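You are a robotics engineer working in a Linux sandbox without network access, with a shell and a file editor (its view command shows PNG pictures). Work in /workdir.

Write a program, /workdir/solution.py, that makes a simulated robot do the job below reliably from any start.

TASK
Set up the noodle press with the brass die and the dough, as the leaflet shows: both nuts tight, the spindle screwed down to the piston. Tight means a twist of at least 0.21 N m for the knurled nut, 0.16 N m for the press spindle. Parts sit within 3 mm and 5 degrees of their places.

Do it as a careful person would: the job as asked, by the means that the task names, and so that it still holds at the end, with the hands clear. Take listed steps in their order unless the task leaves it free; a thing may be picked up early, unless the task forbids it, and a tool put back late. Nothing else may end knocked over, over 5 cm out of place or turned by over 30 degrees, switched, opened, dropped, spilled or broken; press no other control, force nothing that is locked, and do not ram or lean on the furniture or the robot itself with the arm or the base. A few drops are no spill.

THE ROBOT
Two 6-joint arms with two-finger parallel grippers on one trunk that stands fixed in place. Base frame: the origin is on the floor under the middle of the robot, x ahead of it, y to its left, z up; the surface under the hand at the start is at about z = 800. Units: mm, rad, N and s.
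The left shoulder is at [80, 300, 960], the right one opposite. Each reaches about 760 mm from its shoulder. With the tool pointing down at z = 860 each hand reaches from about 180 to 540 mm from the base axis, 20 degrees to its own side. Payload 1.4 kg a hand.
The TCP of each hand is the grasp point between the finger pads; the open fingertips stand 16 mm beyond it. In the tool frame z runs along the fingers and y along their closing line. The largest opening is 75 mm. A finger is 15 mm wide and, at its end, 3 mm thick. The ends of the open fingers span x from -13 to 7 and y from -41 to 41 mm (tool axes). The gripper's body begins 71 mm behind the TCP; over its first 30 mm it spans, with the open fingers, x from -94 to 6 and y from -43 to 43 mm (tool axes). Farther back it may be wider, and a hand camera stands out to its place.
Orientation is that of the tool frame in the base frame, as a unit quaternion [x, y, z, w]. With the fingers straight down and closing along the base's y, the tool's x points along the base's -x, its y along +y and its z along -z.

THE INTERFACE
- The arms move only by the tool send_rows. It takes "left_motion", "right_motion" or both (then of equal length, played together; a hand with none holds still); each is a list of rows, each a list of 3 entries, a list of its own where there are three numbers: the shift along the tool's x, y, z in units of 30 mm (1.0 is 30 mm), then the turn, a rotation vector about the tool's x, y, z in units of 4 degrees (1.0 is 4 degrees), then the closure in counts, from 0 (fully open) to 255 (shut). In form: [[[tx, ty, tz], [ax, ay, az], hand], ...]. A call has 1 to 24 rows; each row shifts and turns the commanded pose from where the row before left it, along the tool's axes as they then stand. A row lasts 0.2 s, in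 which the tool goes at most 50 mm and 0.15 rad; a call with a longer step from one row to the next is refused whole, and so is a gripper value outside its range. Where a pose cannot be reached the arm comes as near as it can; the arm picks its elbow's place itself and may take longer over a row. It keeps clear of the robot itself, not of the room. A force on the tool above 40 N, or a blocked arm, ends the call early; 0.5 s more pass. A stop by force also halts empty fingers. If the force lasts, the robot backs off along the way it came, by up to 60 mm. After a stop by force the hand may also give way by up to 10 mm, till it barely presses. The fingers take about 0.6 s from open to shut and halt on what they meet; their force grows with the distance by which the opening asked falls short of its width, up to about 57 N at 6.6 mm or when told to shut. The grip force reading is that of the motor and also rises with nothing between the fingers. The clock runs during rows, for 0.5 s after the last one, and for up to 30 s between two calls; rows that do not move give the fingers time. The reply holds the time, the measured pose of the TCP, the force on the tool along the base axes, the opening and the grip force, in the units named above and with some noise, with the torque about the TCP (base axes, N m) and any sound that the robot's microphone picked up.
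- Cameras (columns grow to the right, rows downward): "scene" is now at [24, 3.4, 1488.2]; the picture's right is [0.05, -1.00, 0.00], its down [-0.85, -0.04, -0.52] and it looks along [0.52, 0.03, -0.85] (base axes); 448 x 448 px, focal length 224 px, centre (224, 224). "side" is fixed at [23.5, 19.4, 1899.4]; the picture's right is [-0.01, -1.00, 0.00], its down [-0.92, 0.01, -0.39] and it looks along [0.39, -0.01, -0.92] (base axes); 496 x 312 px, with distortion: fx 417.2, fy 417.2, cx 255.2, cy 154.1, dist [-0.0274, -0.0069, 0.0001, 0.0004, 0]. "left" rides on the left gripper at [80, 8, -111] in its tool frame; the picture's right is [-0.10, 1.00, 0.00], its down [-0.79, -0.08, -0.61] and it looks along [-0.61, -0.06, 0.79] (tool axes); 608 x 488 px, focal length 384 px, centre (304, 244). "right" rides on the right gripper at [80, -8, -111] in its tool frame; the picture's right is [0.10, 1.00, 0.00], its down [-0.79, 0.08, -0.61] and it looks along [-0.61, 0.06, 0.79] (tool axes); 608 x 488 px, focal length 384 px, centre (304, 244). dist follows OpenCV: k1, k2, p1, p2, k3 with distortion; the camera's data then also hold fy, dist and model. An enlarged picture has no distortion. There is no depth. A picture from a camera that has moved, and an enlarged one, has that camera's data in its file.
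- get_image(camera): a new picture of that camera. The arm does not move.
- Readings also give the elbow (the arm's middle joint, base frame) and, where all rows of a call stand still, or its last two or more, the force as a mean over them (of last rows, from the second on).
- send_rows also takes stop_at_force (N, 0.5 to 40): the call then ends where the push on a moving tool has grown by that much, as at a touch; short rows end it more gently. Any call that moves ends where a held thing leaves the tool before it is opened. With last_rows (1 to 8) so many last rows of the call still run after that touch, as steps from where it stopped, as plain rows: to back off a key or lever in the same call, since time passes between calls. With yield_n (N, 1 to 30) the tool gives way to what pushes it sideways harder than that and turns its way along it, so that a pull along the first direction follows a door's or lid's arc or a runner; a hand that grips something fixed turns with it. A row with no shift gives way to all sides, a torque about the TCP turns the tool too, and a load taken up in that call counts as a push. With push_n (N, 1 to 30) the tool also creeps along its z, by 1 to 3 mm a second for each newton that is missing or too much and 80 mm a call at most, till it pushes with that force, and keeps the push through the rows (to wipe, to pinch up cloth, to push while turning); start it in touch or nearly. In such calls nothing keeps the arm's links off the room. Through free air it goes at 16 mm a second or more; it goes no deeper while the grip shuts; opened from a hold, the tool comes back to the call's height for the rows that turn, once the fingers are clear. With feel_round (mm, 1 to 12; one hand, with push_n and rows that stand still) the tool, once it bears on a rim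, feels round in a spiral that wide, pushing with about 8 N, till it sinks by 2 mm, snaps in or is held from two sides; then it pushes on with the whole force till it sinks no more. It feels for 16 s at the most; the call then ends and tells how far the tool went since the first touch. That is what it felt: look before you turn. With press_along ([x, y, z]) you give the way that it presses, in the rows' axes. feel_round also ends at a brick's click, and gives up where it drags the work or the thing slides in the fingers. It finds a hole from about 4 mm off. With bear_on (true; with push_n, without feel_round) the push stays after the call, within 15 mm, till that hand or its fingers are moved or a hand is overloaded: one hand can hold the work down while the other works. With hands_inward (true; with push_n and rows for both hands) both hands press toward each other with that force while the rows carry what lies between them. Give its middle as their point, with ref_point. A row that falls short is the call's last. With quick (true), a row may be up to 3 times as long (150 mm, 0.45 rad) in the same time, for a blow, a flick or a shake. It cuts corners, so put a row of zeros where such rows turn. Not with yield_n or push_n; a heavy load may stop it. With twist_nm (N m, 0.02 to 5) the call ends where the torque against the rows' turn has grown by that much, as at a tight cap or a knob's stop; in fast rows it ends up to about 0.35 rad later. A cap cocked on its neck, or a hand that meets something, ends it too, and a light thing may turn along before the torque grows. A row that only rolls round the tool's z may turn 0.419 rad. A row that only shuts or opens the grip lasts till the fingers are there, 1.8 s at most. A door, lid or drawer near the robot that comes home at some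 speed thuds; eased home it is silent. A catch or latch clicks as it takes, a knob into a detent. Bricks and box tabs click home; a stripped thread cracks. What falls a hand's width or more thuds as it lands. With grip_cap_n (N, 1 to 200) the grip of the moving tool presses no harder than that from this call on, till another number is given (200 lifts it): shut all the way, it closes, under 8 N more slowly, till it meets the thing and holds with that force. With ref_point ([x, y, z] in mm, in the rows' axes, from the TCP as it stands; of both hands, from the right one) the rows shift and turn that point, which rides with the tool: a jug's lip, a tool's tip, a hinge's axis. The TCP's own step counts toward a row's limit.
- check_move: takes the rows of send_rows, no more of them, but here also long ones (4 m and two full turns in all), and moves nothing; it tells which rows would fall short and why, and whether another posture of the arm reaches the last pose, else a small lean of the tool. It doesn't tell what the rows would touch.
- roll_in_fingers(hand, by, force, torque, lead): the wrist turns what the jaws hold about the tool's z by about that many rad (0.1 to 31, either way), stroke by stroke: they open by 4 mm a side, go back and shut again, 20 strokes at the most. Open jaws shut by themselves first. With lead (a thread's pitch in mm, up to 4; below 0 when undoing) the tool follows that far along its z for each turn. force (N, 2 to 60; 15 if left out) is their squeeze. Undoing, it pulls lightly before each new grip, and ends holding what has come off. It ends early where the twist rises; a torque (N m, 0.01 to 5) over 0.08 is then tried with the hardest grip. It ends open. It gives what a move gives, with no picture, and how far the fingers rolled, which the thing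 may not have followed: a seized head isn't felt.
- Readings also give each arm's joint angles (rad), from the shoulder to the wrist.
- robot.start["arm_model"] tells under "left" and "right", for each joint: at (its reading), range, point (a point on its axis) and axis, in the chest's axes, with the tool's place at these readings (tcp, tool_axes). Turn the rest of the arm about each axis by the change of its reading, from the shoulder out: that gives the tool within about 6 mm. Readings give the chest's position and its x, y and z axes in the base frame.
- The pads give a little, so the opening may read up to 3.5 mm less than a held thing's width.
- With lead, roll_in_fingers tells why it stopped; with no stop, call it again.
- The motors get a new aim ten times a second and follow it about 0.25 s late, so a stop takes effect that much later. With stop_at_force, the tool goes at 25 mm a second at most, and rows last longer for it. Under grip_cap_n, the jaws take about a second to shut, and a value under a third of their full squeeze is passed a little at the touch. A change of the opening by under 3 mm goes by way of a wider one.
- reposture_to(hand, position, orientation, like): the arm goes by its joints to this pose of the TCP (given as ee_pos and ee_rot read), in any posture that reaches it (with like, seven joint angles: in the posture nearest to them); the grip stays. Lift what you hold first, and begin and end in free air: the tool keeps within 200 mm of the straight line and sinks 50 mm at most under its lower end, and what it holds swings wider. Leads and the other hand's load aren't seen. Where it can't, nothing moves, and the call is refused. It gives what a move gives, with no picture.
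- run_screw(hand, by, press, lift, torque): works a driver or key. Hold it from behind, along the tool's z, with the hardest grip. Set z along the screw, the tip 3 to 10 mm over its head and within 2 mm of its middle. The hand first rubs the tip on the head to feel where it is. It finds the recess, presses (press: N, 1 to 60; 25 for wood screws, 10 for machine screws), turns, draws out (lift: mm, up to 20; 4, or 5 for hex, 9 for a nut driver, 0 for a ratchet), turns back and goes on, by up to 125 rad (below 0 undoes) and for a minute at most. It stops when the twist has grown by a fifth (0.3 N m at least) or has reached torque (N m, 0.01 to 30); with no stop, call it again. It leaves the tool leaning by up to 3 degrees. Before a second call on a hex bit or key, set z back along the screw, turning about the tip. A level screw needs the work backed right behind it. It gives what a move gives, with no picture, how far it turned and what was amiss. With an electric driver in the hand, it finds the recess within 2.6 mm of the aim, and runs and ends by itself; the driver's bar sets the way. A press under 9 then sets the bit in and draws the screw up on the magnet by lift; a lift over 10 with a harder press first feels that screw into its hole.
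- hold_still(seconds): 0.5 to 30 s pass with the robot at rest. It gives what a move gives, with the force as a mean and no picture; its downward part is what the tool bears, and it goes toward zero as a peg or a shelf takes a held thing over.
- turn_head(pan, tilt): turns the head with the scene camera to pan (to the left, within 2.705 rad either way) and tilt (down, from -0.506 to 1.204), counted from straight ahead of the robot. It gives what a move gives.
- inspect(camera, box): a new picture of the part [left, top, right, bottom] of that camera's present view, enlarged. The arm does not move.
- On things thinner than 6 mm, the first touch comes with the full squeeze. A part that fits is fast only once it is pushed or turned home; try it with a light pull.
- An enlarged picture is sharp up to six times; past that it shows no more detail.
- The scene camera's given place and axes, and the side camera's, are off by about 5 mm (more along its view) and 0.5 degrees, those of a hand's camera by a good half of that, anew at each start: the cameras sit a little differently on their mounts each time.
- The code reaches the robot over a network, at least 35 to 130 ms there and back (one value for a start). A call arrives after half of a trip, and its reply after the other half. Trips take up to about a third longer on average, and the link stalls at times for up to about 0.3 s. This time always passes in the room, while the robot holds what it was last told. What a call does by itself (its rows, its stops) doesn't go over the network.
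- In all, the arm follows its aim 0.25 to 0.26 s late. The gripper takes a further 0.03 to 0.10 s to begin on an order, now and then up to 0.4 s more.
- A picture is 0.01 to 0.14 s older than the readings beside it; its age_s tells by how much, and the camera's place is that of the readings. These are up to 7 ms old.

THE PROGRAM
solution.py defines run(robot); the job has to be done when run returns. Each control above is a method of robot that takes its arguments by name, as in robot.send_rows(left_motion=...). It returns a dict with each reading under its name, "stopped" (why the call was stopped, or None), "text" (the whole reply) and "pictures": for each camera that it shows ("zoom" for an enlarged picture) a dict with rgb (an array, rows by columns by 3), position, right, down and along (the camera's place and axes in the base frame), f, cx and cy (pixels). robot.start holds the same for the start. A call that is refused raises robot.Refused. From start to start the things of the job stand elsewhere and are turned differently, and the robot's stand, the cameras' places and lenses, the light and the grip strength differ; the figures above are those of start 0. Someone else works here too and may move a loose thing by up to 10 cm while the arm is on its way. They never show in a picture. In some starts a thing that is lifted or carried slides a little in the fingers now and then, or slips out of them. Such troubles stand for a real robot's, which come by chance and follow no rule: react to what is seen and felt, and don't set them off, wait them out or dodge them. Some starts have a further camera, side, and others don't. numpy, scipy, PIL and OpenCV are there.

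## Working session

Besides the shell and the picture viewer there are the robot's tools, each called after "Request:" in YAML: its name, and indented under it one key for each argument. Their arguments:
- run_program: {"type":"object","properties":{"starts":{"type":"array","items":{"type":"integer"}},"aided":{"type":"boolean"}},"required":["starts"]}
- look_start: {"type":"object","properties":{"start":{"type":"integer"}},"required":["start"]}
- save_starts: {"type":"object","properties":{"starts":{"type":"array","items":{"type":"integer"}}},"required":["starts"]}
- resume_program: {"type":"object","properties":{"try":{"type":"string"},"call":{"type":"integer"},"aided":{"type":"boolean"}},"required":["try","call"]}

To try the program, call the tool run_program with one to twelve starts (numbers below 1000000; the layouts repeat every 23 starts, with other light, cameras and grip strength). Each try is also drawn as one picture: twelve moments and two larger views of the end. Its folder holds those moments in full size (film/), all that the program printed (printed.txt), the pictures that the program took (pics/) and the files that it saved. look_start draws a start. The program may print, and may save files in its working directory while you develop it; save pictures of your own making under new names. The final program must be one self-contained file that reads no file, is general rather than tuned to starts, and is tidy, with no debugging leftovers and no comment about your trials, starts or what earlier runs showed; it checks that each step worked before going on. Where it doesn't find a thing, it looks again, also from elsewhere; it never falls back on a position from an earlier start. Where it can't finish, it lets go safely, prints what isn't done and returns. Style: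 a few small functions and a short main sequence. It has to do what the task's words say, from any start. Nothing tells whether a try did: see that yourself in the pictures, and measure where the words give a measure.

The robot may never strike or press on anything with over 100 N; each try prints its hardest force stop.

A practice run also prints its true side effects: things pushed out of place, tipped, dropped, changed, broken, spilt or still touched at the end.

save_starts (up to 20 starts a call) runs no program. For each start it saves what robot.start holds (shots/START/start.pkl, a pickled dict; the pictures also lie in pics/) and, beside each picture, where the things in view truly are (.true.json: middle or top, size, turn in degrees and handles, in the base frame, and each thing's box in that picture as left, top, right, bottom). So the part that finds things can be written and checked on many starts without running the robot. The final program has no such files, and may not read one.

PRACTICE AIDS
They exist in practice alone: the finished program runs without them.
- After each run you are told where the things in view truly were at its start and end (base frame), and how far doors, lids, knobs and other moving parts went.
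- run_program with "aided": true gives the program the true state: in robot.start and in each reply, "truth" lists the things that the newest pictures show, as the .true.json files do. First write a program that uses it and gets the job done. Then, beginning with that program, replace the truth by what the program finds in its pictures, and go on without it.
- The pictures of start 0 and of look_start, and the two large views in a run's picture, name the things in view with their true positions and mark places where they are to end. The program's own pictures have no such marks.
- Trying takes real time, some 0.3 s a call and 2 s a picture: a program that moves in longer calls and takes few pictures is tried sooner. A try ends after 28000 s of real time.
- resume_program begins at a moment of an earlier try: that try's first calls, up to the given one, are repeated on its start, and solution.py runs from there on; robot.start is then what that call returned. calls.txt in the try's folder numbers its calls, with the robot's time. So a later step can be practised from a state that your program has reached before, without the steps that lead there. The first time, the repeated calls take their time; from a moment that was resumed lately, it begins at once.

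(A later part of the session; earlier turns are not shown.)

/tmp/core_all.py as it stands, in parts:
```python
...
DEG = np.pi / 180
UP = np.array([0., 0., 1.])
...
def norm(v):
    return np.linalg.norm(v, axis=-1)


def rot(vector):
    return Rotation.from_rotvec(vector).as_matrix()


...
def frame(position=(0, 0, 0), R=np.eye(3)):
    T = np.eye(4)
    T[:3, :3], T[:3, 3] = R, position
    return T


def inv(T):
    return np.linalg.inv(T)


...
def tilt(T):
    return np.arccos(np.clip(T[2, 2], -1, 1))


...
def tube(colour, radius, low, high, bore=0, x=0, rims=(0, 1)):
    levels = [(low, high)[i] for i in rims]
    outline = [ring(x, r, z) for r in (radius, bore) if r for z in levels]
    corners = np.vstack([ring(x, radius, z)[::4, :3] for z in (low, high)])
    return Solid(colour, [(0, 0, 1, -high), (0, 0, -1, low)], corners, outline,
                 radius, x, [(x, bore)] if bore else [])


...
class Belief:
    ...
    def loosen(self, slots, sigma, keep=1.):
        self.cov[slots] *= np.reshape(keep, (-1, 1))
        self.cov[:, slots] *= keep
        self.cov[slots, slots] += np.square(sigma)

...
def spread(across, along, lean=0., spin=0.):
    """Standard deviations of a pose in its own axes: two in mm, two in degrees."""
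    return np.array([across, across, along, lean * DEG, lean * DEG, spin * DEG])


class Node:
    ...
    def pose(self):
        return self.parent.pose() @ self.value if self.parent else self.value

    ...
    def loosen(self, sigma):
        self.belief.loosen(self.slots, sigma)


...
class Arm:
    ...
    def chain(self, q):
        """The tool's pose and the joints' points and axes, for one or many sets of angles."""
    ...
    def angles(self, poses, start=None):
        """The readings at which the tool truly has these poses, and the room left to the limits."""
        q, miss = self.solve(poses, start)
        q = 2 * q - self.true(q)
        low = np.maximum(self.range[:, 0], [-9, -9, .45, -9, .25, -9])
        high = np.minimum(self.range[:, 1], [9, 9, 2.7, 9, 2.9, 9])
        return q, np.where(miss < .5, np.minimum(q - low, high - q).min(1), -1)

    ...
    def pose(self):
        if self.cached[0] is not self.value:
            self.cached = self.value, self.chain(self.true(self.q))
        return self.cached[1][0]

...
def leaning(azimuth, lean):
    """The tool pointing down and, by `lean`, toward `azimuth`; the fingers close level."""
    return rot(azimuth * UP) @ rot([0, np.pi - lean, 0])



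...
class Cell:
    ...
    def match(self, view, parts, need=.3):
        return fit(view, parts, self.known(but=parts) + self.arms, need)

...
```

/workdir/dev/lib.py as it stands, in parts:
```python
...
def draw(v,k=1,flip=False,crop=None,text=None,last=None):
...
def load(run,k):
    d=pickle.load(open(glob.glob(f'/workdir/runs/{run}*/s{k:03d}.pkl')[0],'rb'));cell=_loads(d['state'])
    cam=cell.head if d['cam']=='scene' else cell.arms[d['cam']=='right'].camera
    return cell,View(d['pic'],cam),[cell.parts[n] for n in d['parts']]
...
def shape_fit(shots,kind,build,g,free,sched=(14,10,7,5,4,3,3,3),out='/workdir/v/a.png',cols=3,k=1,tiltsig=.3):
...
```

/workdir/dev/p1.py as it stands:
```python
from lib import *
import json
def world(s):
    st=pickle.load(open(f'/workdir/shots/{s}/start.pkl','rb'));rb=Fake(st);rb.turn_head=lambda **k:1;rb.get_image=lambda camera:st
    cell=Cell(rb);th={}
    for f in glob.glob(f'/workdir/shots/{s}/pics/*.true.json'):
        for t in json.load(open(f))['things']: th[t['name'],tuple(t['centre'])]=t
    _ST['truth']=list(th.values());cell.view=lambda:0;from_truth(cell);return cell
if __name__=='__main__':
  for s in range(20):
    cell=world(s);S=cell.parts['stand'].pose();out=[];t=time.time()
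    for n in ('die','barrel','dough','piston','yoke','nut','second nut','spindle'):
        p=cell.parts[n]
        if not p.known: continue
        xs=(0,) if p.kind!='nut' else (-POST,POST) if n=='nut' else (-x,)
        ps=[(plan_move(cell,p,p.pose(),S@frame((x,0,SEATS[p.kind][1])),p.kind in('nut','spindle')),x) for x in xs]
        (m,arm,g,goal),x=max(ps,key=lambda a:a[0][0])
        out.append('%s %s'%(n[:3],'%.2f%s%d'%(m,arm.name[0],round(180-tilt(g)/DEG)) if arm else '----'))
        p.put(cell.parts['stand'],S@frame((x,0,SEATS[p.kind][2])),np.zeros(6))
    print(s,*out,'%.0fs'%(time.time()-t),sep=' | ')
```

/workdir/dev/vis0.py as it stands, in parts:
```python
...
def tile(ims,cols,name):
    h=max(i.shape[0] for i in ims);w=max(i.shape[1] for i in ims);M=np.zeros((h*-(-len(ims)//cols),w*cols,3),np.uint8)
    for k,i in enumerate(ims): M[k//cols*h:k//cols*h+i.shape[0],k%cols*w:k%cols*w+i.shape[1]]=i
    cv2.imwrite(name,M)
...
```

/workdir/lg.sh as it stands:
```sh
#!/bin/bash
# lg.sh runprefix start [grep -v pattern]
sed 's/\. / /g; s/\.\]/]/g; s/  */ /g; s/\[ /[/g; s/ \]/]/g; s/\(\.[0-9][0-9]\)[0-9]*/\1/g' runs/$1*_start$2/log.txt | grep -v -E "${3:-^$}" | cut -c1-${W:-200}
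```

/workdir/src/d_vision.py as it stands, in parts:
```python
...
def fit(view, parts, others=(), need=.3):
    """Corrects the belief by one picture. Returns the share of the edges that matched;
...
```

```bash
cd /workdir && ./lg.sh 016 0 | sed 's/array//g'
```

```text
 3 #4 20 220 free
 3 #5 20 250 free
 3 #6 20 280 free
 3 #7 20 300 free
 3 #8 20 320 free
 3 #9 20 340 free
 3 #10 35 220 ('22', "the robot's body", ([220., 0., 820]), 'cam', ([91., 8., 865]), 'rear', ([177., 0., 955]))
 3 #11 35 250 ('22', "the robot's body", ([250., 0., 820]), 'cam', ([121., 8., 865]), 'rear', ([207., 0., 955]))
 3 #12 35 280 ('22', "the robot's body", ([280., 0., 820]), 'cam', ([151., 8., 865]), 'rear', ([237., 0., 955]))
 3 #13 35 300 ('23', "the robot's body", ([300., 0., 814]), 'cam', ([171., 8., 859]), 'rear', ([257., 0., 949]))
 3 #14 35 320 free
 3 #15 35 340 free
 3 #16 50 220 ('16', "the robot's body", ([220., 0., 856]), 'cam', ([84., 8., 866]), 'rear', ([144., 0., 975]))
 3 #17 50 250 ('16', "the robot's body", ([250., 0., 856]), 'cam', ([114., 8., 866]), 'rear', ([174., 0., 975]))
 3 #18 50 280 ('16', "the robot's body", ([280., 0., 856]), 'cam', ([144., 8., 866]), 'rear', ([204., 0., 975]))
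 3 #19 50 300 ('16', "the robot's body", ([300., 0., 856]), 'cam', ([164., 8., 866]), 'rear', ([224., 0., 975]))
 3 #20 50 320 ('16', "the robot's body", ([320., 0., 856]), 'cam', ([184., 8., 866]), 'rear', ([244., 0., 975]))
 3 #21 50 340 free
 3 #22 az -90 190 ('14', "the robot's body", ([190., -50., 868]), 'cam', ([198., 79., 913]), 'rear', ([190., -7., 1003]))
 3 #23 az -90 220 ('21', "the robot's body", ([220., -50., 826]), 'cam', ([228., 79., 871]), 'rear', ([220., -7., 961]))
 3 #24 az -90 250 free
 3 #25 az -45 190 ('14', "the robot's body", ([190., -50., 868]), 'cam', ([104., 47., 913]), 'rear', ([160., -20., 1003]))
 3 #26 az -45 220 ('21', "the robot's body", ([220., -50., 826]), 'cam', ([134., 47., 871]), 'rear', ([190., -20., 961]))
 3 #27 az -45 250 ('22', "the robot's body", ([250., -50., 820]), 'cam', ([164., 47., 865]), 'rear', ([220., -20., 955]))
 3 #28 y 150 220 ('23', "the robot's body", ([220., 150., 814]), 'cam', ([143., 233., 891]), 'rear', ([215., 155., 955]))
 3 #29 y 150 260 free
 3 #30 y 150 300 free
 3 #31 y 300 220 ('2', "the robot's body", ([220., 300., 940]), 'cam', ([107., 308., 1017]), 'rear', ([213., 300., 1081]))
 3 #32 y 300 260 ('10', "the robot's body", ([260., 300., 892]), 'cam', ([147., 308., 969]), 'rear', ([253., 300., 1033]))
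 3 #33 y 300 300 free
 3 #34 y 420 220 ('10', "the robot's body", ([220., 420., 892]), 'cam', ([125., 359., 969]), 'rear', ([215., 416., 1033]))
 3 #35 y 420 260 free
 3 #36 y 420 300 free
```

```bash
cd /workdir && cat > dev/c6.py <<'EOF'
from lib import *
ims=[]
for run,k in (('014_start7',6),('014_start7',8),('014_start7',10),('014_start12',7),('014_start12',10),('014_start12',20)):
    cell,v,parts=load(run,k);q=cell.match(v,parts)
    ims.append(draw(v,2.2,flip=True,crop=(190,90,430,270),last=[(v.last[0].__class__.__new__(v.last[0].__class__),[],0)][:0] or None,text='%s %d %.2f'%(run,k,q)))
    del v.last;ims.append(draw(v,2.2,flip=True,crop=(190,90,430,270)))
tile([ims[i] for i in (1,3,4,7,9,10)],3,'/workdir/v/a.png')
EOF
cd dev && python3 c6.py
```

```text
(no output)
```

View /workdir/v/a.png

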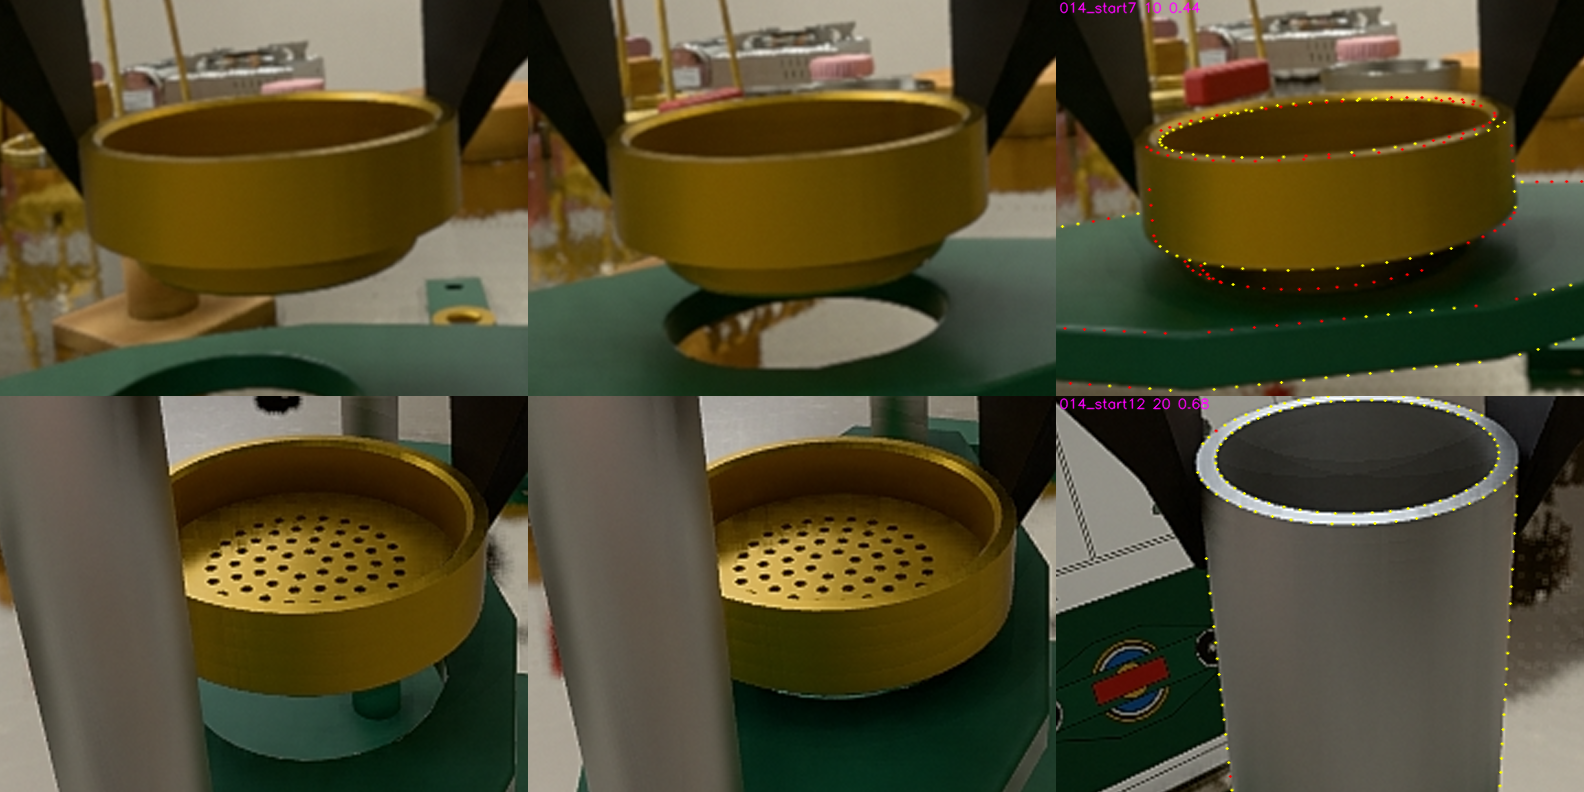

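```bash
cd /workdir && cat > dev/c6.py <<'EOF'
from lib import *
shots=[]
for run,k in (('014_start7',5),('014_start7',7),('014_start7',4),('014_start12',4),('014_start12',3),('014_start7',8)):
    cell,v,parts=load(run,k);p=cell.parts['die'];T=p.pose();p.loosen(spread(3,2,3));print(fit(v,[p],cell.arms),(inv(T)@p.pose())[:3,3],tilt(inv(T)@p.pose())/DEG);shots.append((cell,v,p))
def die(g): return [tube('brass',30,g['z0'],g['z1'],g['b'],rims=[1]),tube('brass',30,g['z0'],9,rims=[0]),tube('brass',g['s'],g['c'],g['z0'],rims=[]),tube('brass',g['s0'],0,g['c'],rims=[0])]
g,ims=shape_fit(shots,'die',die,dict(z0=6,z1=21,b=27.7,s=23.5,s0=22,c=1.5),['z0','z1','b','s','s0'],sched=(5,4,3,3,2,2,2),tiltsig=3)
tile([draw(v,2.2,flip=True,crop=(190,70 if i not in(2,4) else 20,430,260 if i not in(2,4) else 210)) for i,(c,v,p) in enumerate(shots)],3,'/workdir/v/a.png')
EOF
cd dev && python3 c6.py
```

```text
0.44031436366630416 [-0.13 -0.07 -0.94] 1.7850466956358186
0.37988449804653684 [-0.5  -0.34 -0.2 ] 0.16155559938365147
0.3778569449087348 [-1.16  1.03  0.22] 0.2937275863491395
0.4176159586499698 [ 1.17 -0.17 -0.78] 1.2658684386659744
0.5934960620188608 [-0.03  0.61  0.75] 0.4510483237856876
0.4262597614935658 [0.14 0.68 0.15] 0.2838862009987533
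die {'z0': 6.49, 'z1': 20.95, 'b': 27.64, 's': 23.5, 's0': 22.46, 'c': 1.5} [0.4, 0.44, 0.52, 0.52, 0.75, 0.39]
```

View /workdir/v/a.png

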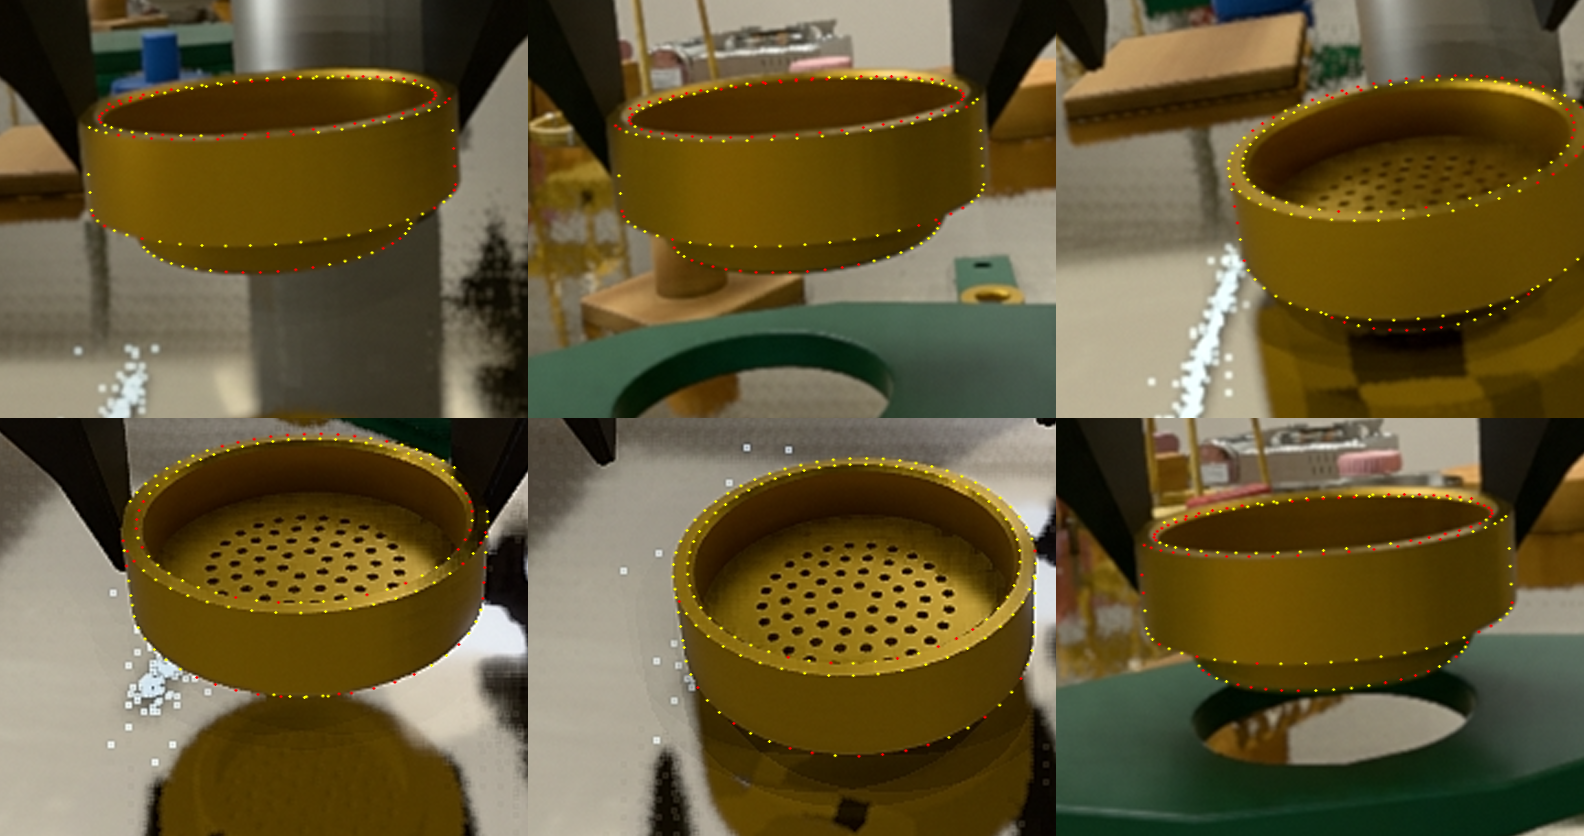

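```bash
cd /workdir && cat > dev/c7.py <<'EOF'
from p1 import *
for s in (0,1,7,9,10,14,19):
    cell=world(s);S=cell.parts['stand'].pose()[:3,3]+150*UP;o=[]
    for arm in cell.arms:
        for eye in ((200,470,1130),(260,520,1150),(330,560,1130)):
            eye=np.array(eye)*(1,arm.side,1);d=S-eye;R=leaning(np.arctan2(d[1],d[0]),np.arccos(-d[2]/norm(d))-23*DEG)
            T=frame(eye-R@arm.mount[:3,3],R);q,room=arm.angles(T);o.append('%s %.2f'%(T[:3,3].round(),room[0]))
    print(s,*o,sep='|')
print(q,arm.chain(q[0])[1])
EOF
cd dev && python3 c7.py
```

```text
0|[ 256.  345. 1114.] -1.00|[ 297.  389. 1131.] -1.00|[ 348.  424. 1117.] -1.00|[ 252. -344. 1117.] -1.00|[ 295. -388. 1134.] -1.00|[ 347. -424. 1120.] -1.00
1|[ 268.  353. 1107.] -1.00|[ 307.  393. 1123.] -1.00|[ 354.  426. 1110.] -1.00|[ 246. -341. 1122.] -1.00|[ 291. -386. 1140.] -1.00|[ 345. -424. 1125.] -1.00
7|[ 260.  346. 1125.] -1.00|[ 306.  390. 1142.] -1.00|[ 361.  425. 1126.] -1.00|[ 287. -366. 1111.] -1.00|[ 329. -404. 1126.] -1.00|[ 379. -433. 1111.] -1.00
9|[ 243.  339. 1123.] -1.00|[ 288.  386. 1141.] -1.00|[ 343.  423. 1126.] -1.00|[ 274. -357. 1103.] -1.00|[ 311. -396. 1120.] -1.00|[ 357. -428. 1106.] -1.00
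10|[ 276.  355. 1120.] -1.00|[ 321.  396. 1137.] -1.00|[ 374.  429. 1121.] -1.00|[ 277. -357. 1120.] -1.00|[ 321. -398. 1136.] -1.00|[ 374. -430. 1120.] -1.00
14|[ 285.  363. 1113.] -1.00|[ 327.  401. 1128.] -1.00|[ 377.  431. 1113.] -1.00|[ 262. -348. 1124.] -1.00|[ 307. -392. 1141.] -1.00|[ 362. -427. 1125.] -1.00
19|[ 236.  338. 1115.] -1.00|[ 279.  384. 1133.] -1.00|[ 331.  422. 1119.] -1.00|[ 241. -340. 1111.] -1.00|[ 282. -386. 1129.] -1.00|[ 332. -423. 1116.] -1.00
[[-0.78  0.46  0.53  1.54  0.71 -2.06]] [[  60.1  -300.1   919.1 ]
 [  74.28 -314.2   960.  ]
 [ 157.87 -397.6  1196.16]
 [ 280.64 -520.16 1379.23]
 [ 333.55 -572.98 1340.98]
 [ 338.71 -540.32 1299.55]]
```

```bash
cd /workdir && cat > dev/c7.py <<'EOF'
from p1 import *
for s in (0,1,7,9,14,19):
    cell=world(s);S=cell.parts['stand'].pose()[:3,3]+150*UP
    for arm in cell.arms[:1]:
        o=[]
        for eye in ((260,520,1130),(330,560,1100),(400,560,1100),(330,560,1200)):
            eye=np.array(eye)*(1,arm.side,1);d=S-eye;R0=leaning(np.arctan2(d[1],d[0]),np.arccos(-d[2]/norm(d))-23*DEG);d=d/norm(d)
            rolls=np.arange(-180,180,15);Rs=[rot(r*DEG*d)@R0 for r in rolls]
            T=np.array([frame(eye-R@arm.mount[:3,3],R) for R in Rs]);q,room=arm.angles(T);k=room.argmax();o.append('%d %s %.2f'%(rolls[k],T[k,:3,3].round(),room[k]))
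        print(s,*o,q[k].round(1),sep='|')
EOF
cd dev && python3 c7.py
```

```text
0|-180 [ 306.  412. 1058.] -1.00|-180 [ 361.  442. 1036.] -1.00|-180 [ 416.  439. 1035.] -1.00|-180 [ 359.  454. 1117.] -1.00|[-0.9  0.9  0.5  1.4  0.6  0.1]
1|-180 [ 313.  420. 1052.] -1.00|-180 [ 366.  447. 1030.] -1.00|-180 [ 419.  443. 1029.] -1.00|-180 [ 363.  461. 1110.] -1.00|[-0.9  0.9  0.5  1.5  0.6  0.2]
7|-180 [ 314.  410. 1067.] -1.00|-180 [ 372.  442. 1042.] -1.00|-180 [ 431.  439. 1042.] -1.00|-180 [ 370.  450. 1127.] -1.00|[-0.9  1.2  0.   1.5  0.5 -0. ]
9|-180 [ 300.  404. 1067.] -1.00|-180 [ 358.  438. 1043.] -1.00|-180 [ 416.  436. 1043.] -1.00|-180 [ 356.  446. 1128.] -1.00|[-0.9  0.9  0.5  1.4  0.6  0.1]
14|-180 [ 330.  427. 1056.] -1.00|-180 [ 386.  453. 1033.] -1.00|-180 [ 441.  448. 1031.] -1.00|-180 [ 380.  466. 1113.] -1.00|[-0.9  1.3  0.   1.5  0.4  0.3]
19|-180 [ 291.  405. 1060.] -1.00|-180 [ 347.  438. 1038.] -1.00|-180 [ 402.  437. 1038.] -1.00|-180 [ 346.  449. 1120.] -1.00|[-0.9  0.9  0.5  1.4  0.7  0.1]
```

```bash
cd /workdir && cat > dev/c7.py <<'EOF'
from p1 import *
rg=np.random.default_rng(0)
for s in (0,1,7,9,14,19):
    cell=world(s);S=cell.parts['stand'].pose()[:3,3]+150*UP
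    for arm in cell.arms[:1]:
        q=rg.uniform([-1.3,-.9,.6,-1.4,.25,-1.9],[.3,1,2.6,1.4,2.9,1.9],(200000,6));T,P,_=arm.chain(q)
        C=T@arm.mount;d=np.einsum('nji,nj->ni',T[:,:3,:3],S-C[:,:3,3]);r=norm(d);ang=np.arctan2(-d[:,0],d[:,2])/DEG
        ok=(abs(d[:,1]/r)<.08)&(ang>18)&(ang<38)&(np.minimum(C[:,2,3],T[:,2,3])>1000)
        sc=np.where(ok,T[:,1,3],0)
        for k in np.argsort(-sc)[:3]: print(s,ok.sum(),q[k].round(1),'tcp',T[k,:3,3].round(),'cam',C[k,:3,3].round(),'r %d ang %d'%(r[k],ang[k]),'z',T[k,:3,2].round(1))
EOF
cd dev && python3 c7.py
```

```text
0 138 [-0.4 -0.5  2.   1.2  0.9 -1.7] tcp [ 299.  336. 1065.] cam [ 244.  455. 1108.] r 501 ang 36 z [ 0.6 -0.4 -0.7]
0 138 [-0.3 -0.4  1.7  1.3  1.  -1.8] tcp [ 336.  320. 1113.] cam [ 305.  440. 1173.] r 493 ang 33 z [ 0.5 -0.4 -0.7]
0 138 [-0.3 -0.3  1.8  1.4  0.9 -1.5] tcp [ 318.  312. 1057.] cam [ 268.  437. 1088.] r 470 ang 31 z [ 0.4 -0.6 -0.7]
1 145 [-0.5 -0.8  2.2  1.1  0.9 -1.8] tcp [ 277.  352. 1070.] cam [ 207.  459. 1121.] r 455 ang 35 z [ 0.7 -0.3 -0.6]
1 145 [-0.4 -0.   1.7  1.4  1.  -1.8] tcp [ 355.  351. 1023.] cam [ 333.  477. 1074.] r 405 ang 37 z [ 0.3 -0.5 -0.8]
1 145 [-0.5 -0.2  1.7  1.4  0.7 -1.8] tcp [ 347.  336. 1064.] cam [ 309.  466. 1089.] r 407 ang 25 z [ 0.4 -0.6 -0.7]
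7 223 [-0.5 -0.8  2.4  0.9  0.8 -1.7] tcp [ 281.  322. 1012.] cam [ 216.  442. 1038.] r 647 ang 37 z [ 0.7 -0.4 -0.6]
7 223 [-0.4 -0.3  1.9  1.4  0.8 -1.7] tcp [ 308.  313. 1047.] cam [ 269.  443. 1075.] r 631 ang 34 z [ 0.4 -0.6 -0.7]
7 223 [-0.4 -0.2  1.7  1.2  0.7 -1.8] tcp [ 378.  307. 1101.] cam [ 350.  441. 1119.] r 612 ang 25 z [ 0.5 -0.7 -0.6]
9 157 [-0.3 -0.4  1.9  1.4  0.9 -1.7] tcp [ 308.  292. 1064.] cam [ 277.  421. 1100.] r 607 ang 35 z [ 0.4 -0.6 -0.7]
9 157 [-0.2 -0.6  2.   1.2  0.9 -1.8] tcp [ 302.  284. 1084.] cam [ 278.  411. 1131.] r 606 ang 34 z [ 0.5 -0.5 -0.7]
9 157 [-0.3 -0.5  2.   1.3  0.8 -1.5] tcp [ 281.  283. 1058.] cam [ 238.  410. 1086.] r 606 ang 33 z [ 0.4 -0.6 -0.7]
14 253 [-0.4 -0.   1.6  1.4  1.  -1.6] tcp [ 364.  378. 1066.] cam [ 312.  496. 1116.] r 482 ang 35 z [ 0.4 -0.4 -0.8]
14 253 [-0.6 -0.4  2.2  0.8  0.7 -1.7] tcp [ 347.  378. 1024.] cam [ 277.  496. 1037.] r 478 ang 30 z [ 0.7 -0.5 -0.5]
14 253 [-0.6  0.   1.8  1.3  0.6 -1.7] tcp [ 361.  367. 1018.] cam [ 298.  490. 1012.] r 458 ang 25 z [ 0.5 -0.7 -0.5]
19 123 [-0.5 -0.8  2.3  1.4  0.7 -1.9] tcp [ 230.  277. 1016.] cam [ 193.  408. 1041.] r 478 ang 32 z [ 0.5 -0.6 -0.6]
19 123 [-0.3 -0.8  2.1  1.3  0.8 -1.6] tcp [ 236.  274. 1076.] cam [ 191.  401. 1107.] r 490 ang 29 z [ 0.6 -0.5 -0.6]
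19 123 [-0.1 -0.7  2.1  1.2  1.  -1.4] tcp [ 255.  273. 1059.] cam [ 211.  395. 1105.] r 478 ang 35 z [ 0.5 -0.5 -0.7]
```

```bash
cd /workdir && cat > dev/j2.py <<'EOF'
from p1 import *
cell=world(12)
for run in ('014_start12','014_start7','013_start2'):
    D=np.loadtxt(f'/workdir/runs/{run}/joints.txt');D=D[D[:,1]==1];arm=cell.arms[0]
    T,P,A=arm.chain(D[:,8:14]);tau=(np.cross(A,T[:,None,:3,3]-P)*D[:,None,14:17]).sum(2)/1000+(A*D[:,None,17:20]).sum(2)
    e=D[:,2:8]-D[:,8:14]
    print(run,'kp',[round(-np.polyfit(e[:,j],tau[:,j],1)[0],1) for j in range(6)],'r',[round(np.corrcoef(e[:,j],tau[:,j])[0,1],2) for j in range(6)])
    if run=='014_start12':
        for r,ee,t in zip(D,e,tau):
            if r[0] in(32,34,61,63,94,96,160,162): print(int(r[0]),(ee*1e3).round(),r[8:14].round(3),t.round(2),r[14:17])
EOF
cd dev && python3 j2.py
```

```text
014_start12 kp [np.float64(25.2), np.float64(8.1), np.float64(25.4), np.float64(1.6), np.float64(-0.2), np.float64(4.5)] r [np.float64(-0.31), np.float64(-0.25), np.float64(-0.65), np.float64(-0.05), np.float64(0.02), np.float64(-0.37)]
32 [  1.   2. -23.  25.  -3.   2.] [ 0.45  0.93  0.71  1.31  1.13 -1.17] [-0.13  0.83  0.58  0.19  0.09  0.01] [-0.5  0.6 -1.7]
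34 [  1.  37. -13.  -4.  -1.   2.] [ 0.45  0.95  0.71  1.31  1.13 -1.17] [-0.34 -1.42 -0.57  0.23  0.05  0.06] [-0.9  1.2  3. ]
61 [-1. -4. -9. 13. 18. -0.] [0.52 0.66 0.93 1.03 1.62 0.08] [-0.22  0.43  0.52  0.32 -0.02  0.03] [-0.9  1.  -1.1]
63 [ -1.  36. -11.  -7.   3.  -0.] [0.52 0.69 0.93 1.03 1.61 0.08] [-0.16 -0.86 -0.11  0.46  0.04 -0.  ] [-1.7  1.3  1.9]
94 [ 0. -5. -3.  9.  0. -0.] [ 0.43  0.68  0.74  1.2   1.19 -0.59] [ 0.18  0.6   0.73  0.53 -0.01  0.04] [-1.8  0.6 -1.6]
96 [-0. 20. -4. -7.  1.  0.] [ 0.43  0.73  0.74  1.2   1.19 -0.59] [ 0.2   0.41  0.49  0.37 -0.09  0.09] [-1.2  0.2 -0.9]
160 [  3.  -4. -24. -12.   3.   3.] [0.56 0.58 0.95 1.02 1.82 0.39] [ 0.03  1.34  1.08  0.44 -0.03 -0.05] [-0.6  0.3 -2.8]
162 [  0.  20. -27.  -9.   3.   3.] [0.56 0.63 0.95 1.02 1.82 0.39] [-0.56  1.33  1.3   0.68  0.13 -0.06] [-1.2  1.9 -3. ]
014_start7 kp [np.float64(69.6), np.float64(10.0), np.float64(66.1), np.float64(8.6), np.float64(8.5), np.float64(0.5)] r [np.float64(-0.45), np.float64(-0.23), np.float64(-0.66), np.float64(-0.89), np.float64(-0.96), np.float64(-0.03)]
013_start2 kp [np.float64(12.1), np.float64(3.9), np.float64(27.0), np.float64(-6.1), np.float64(-2.2), np.float64(-0.1)] r [np.float64(-0.71), np.float64(-0.23), np.float64(-0.88), np.float64(0.44), np.float64(0.56), np.float64(0.05)]
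```

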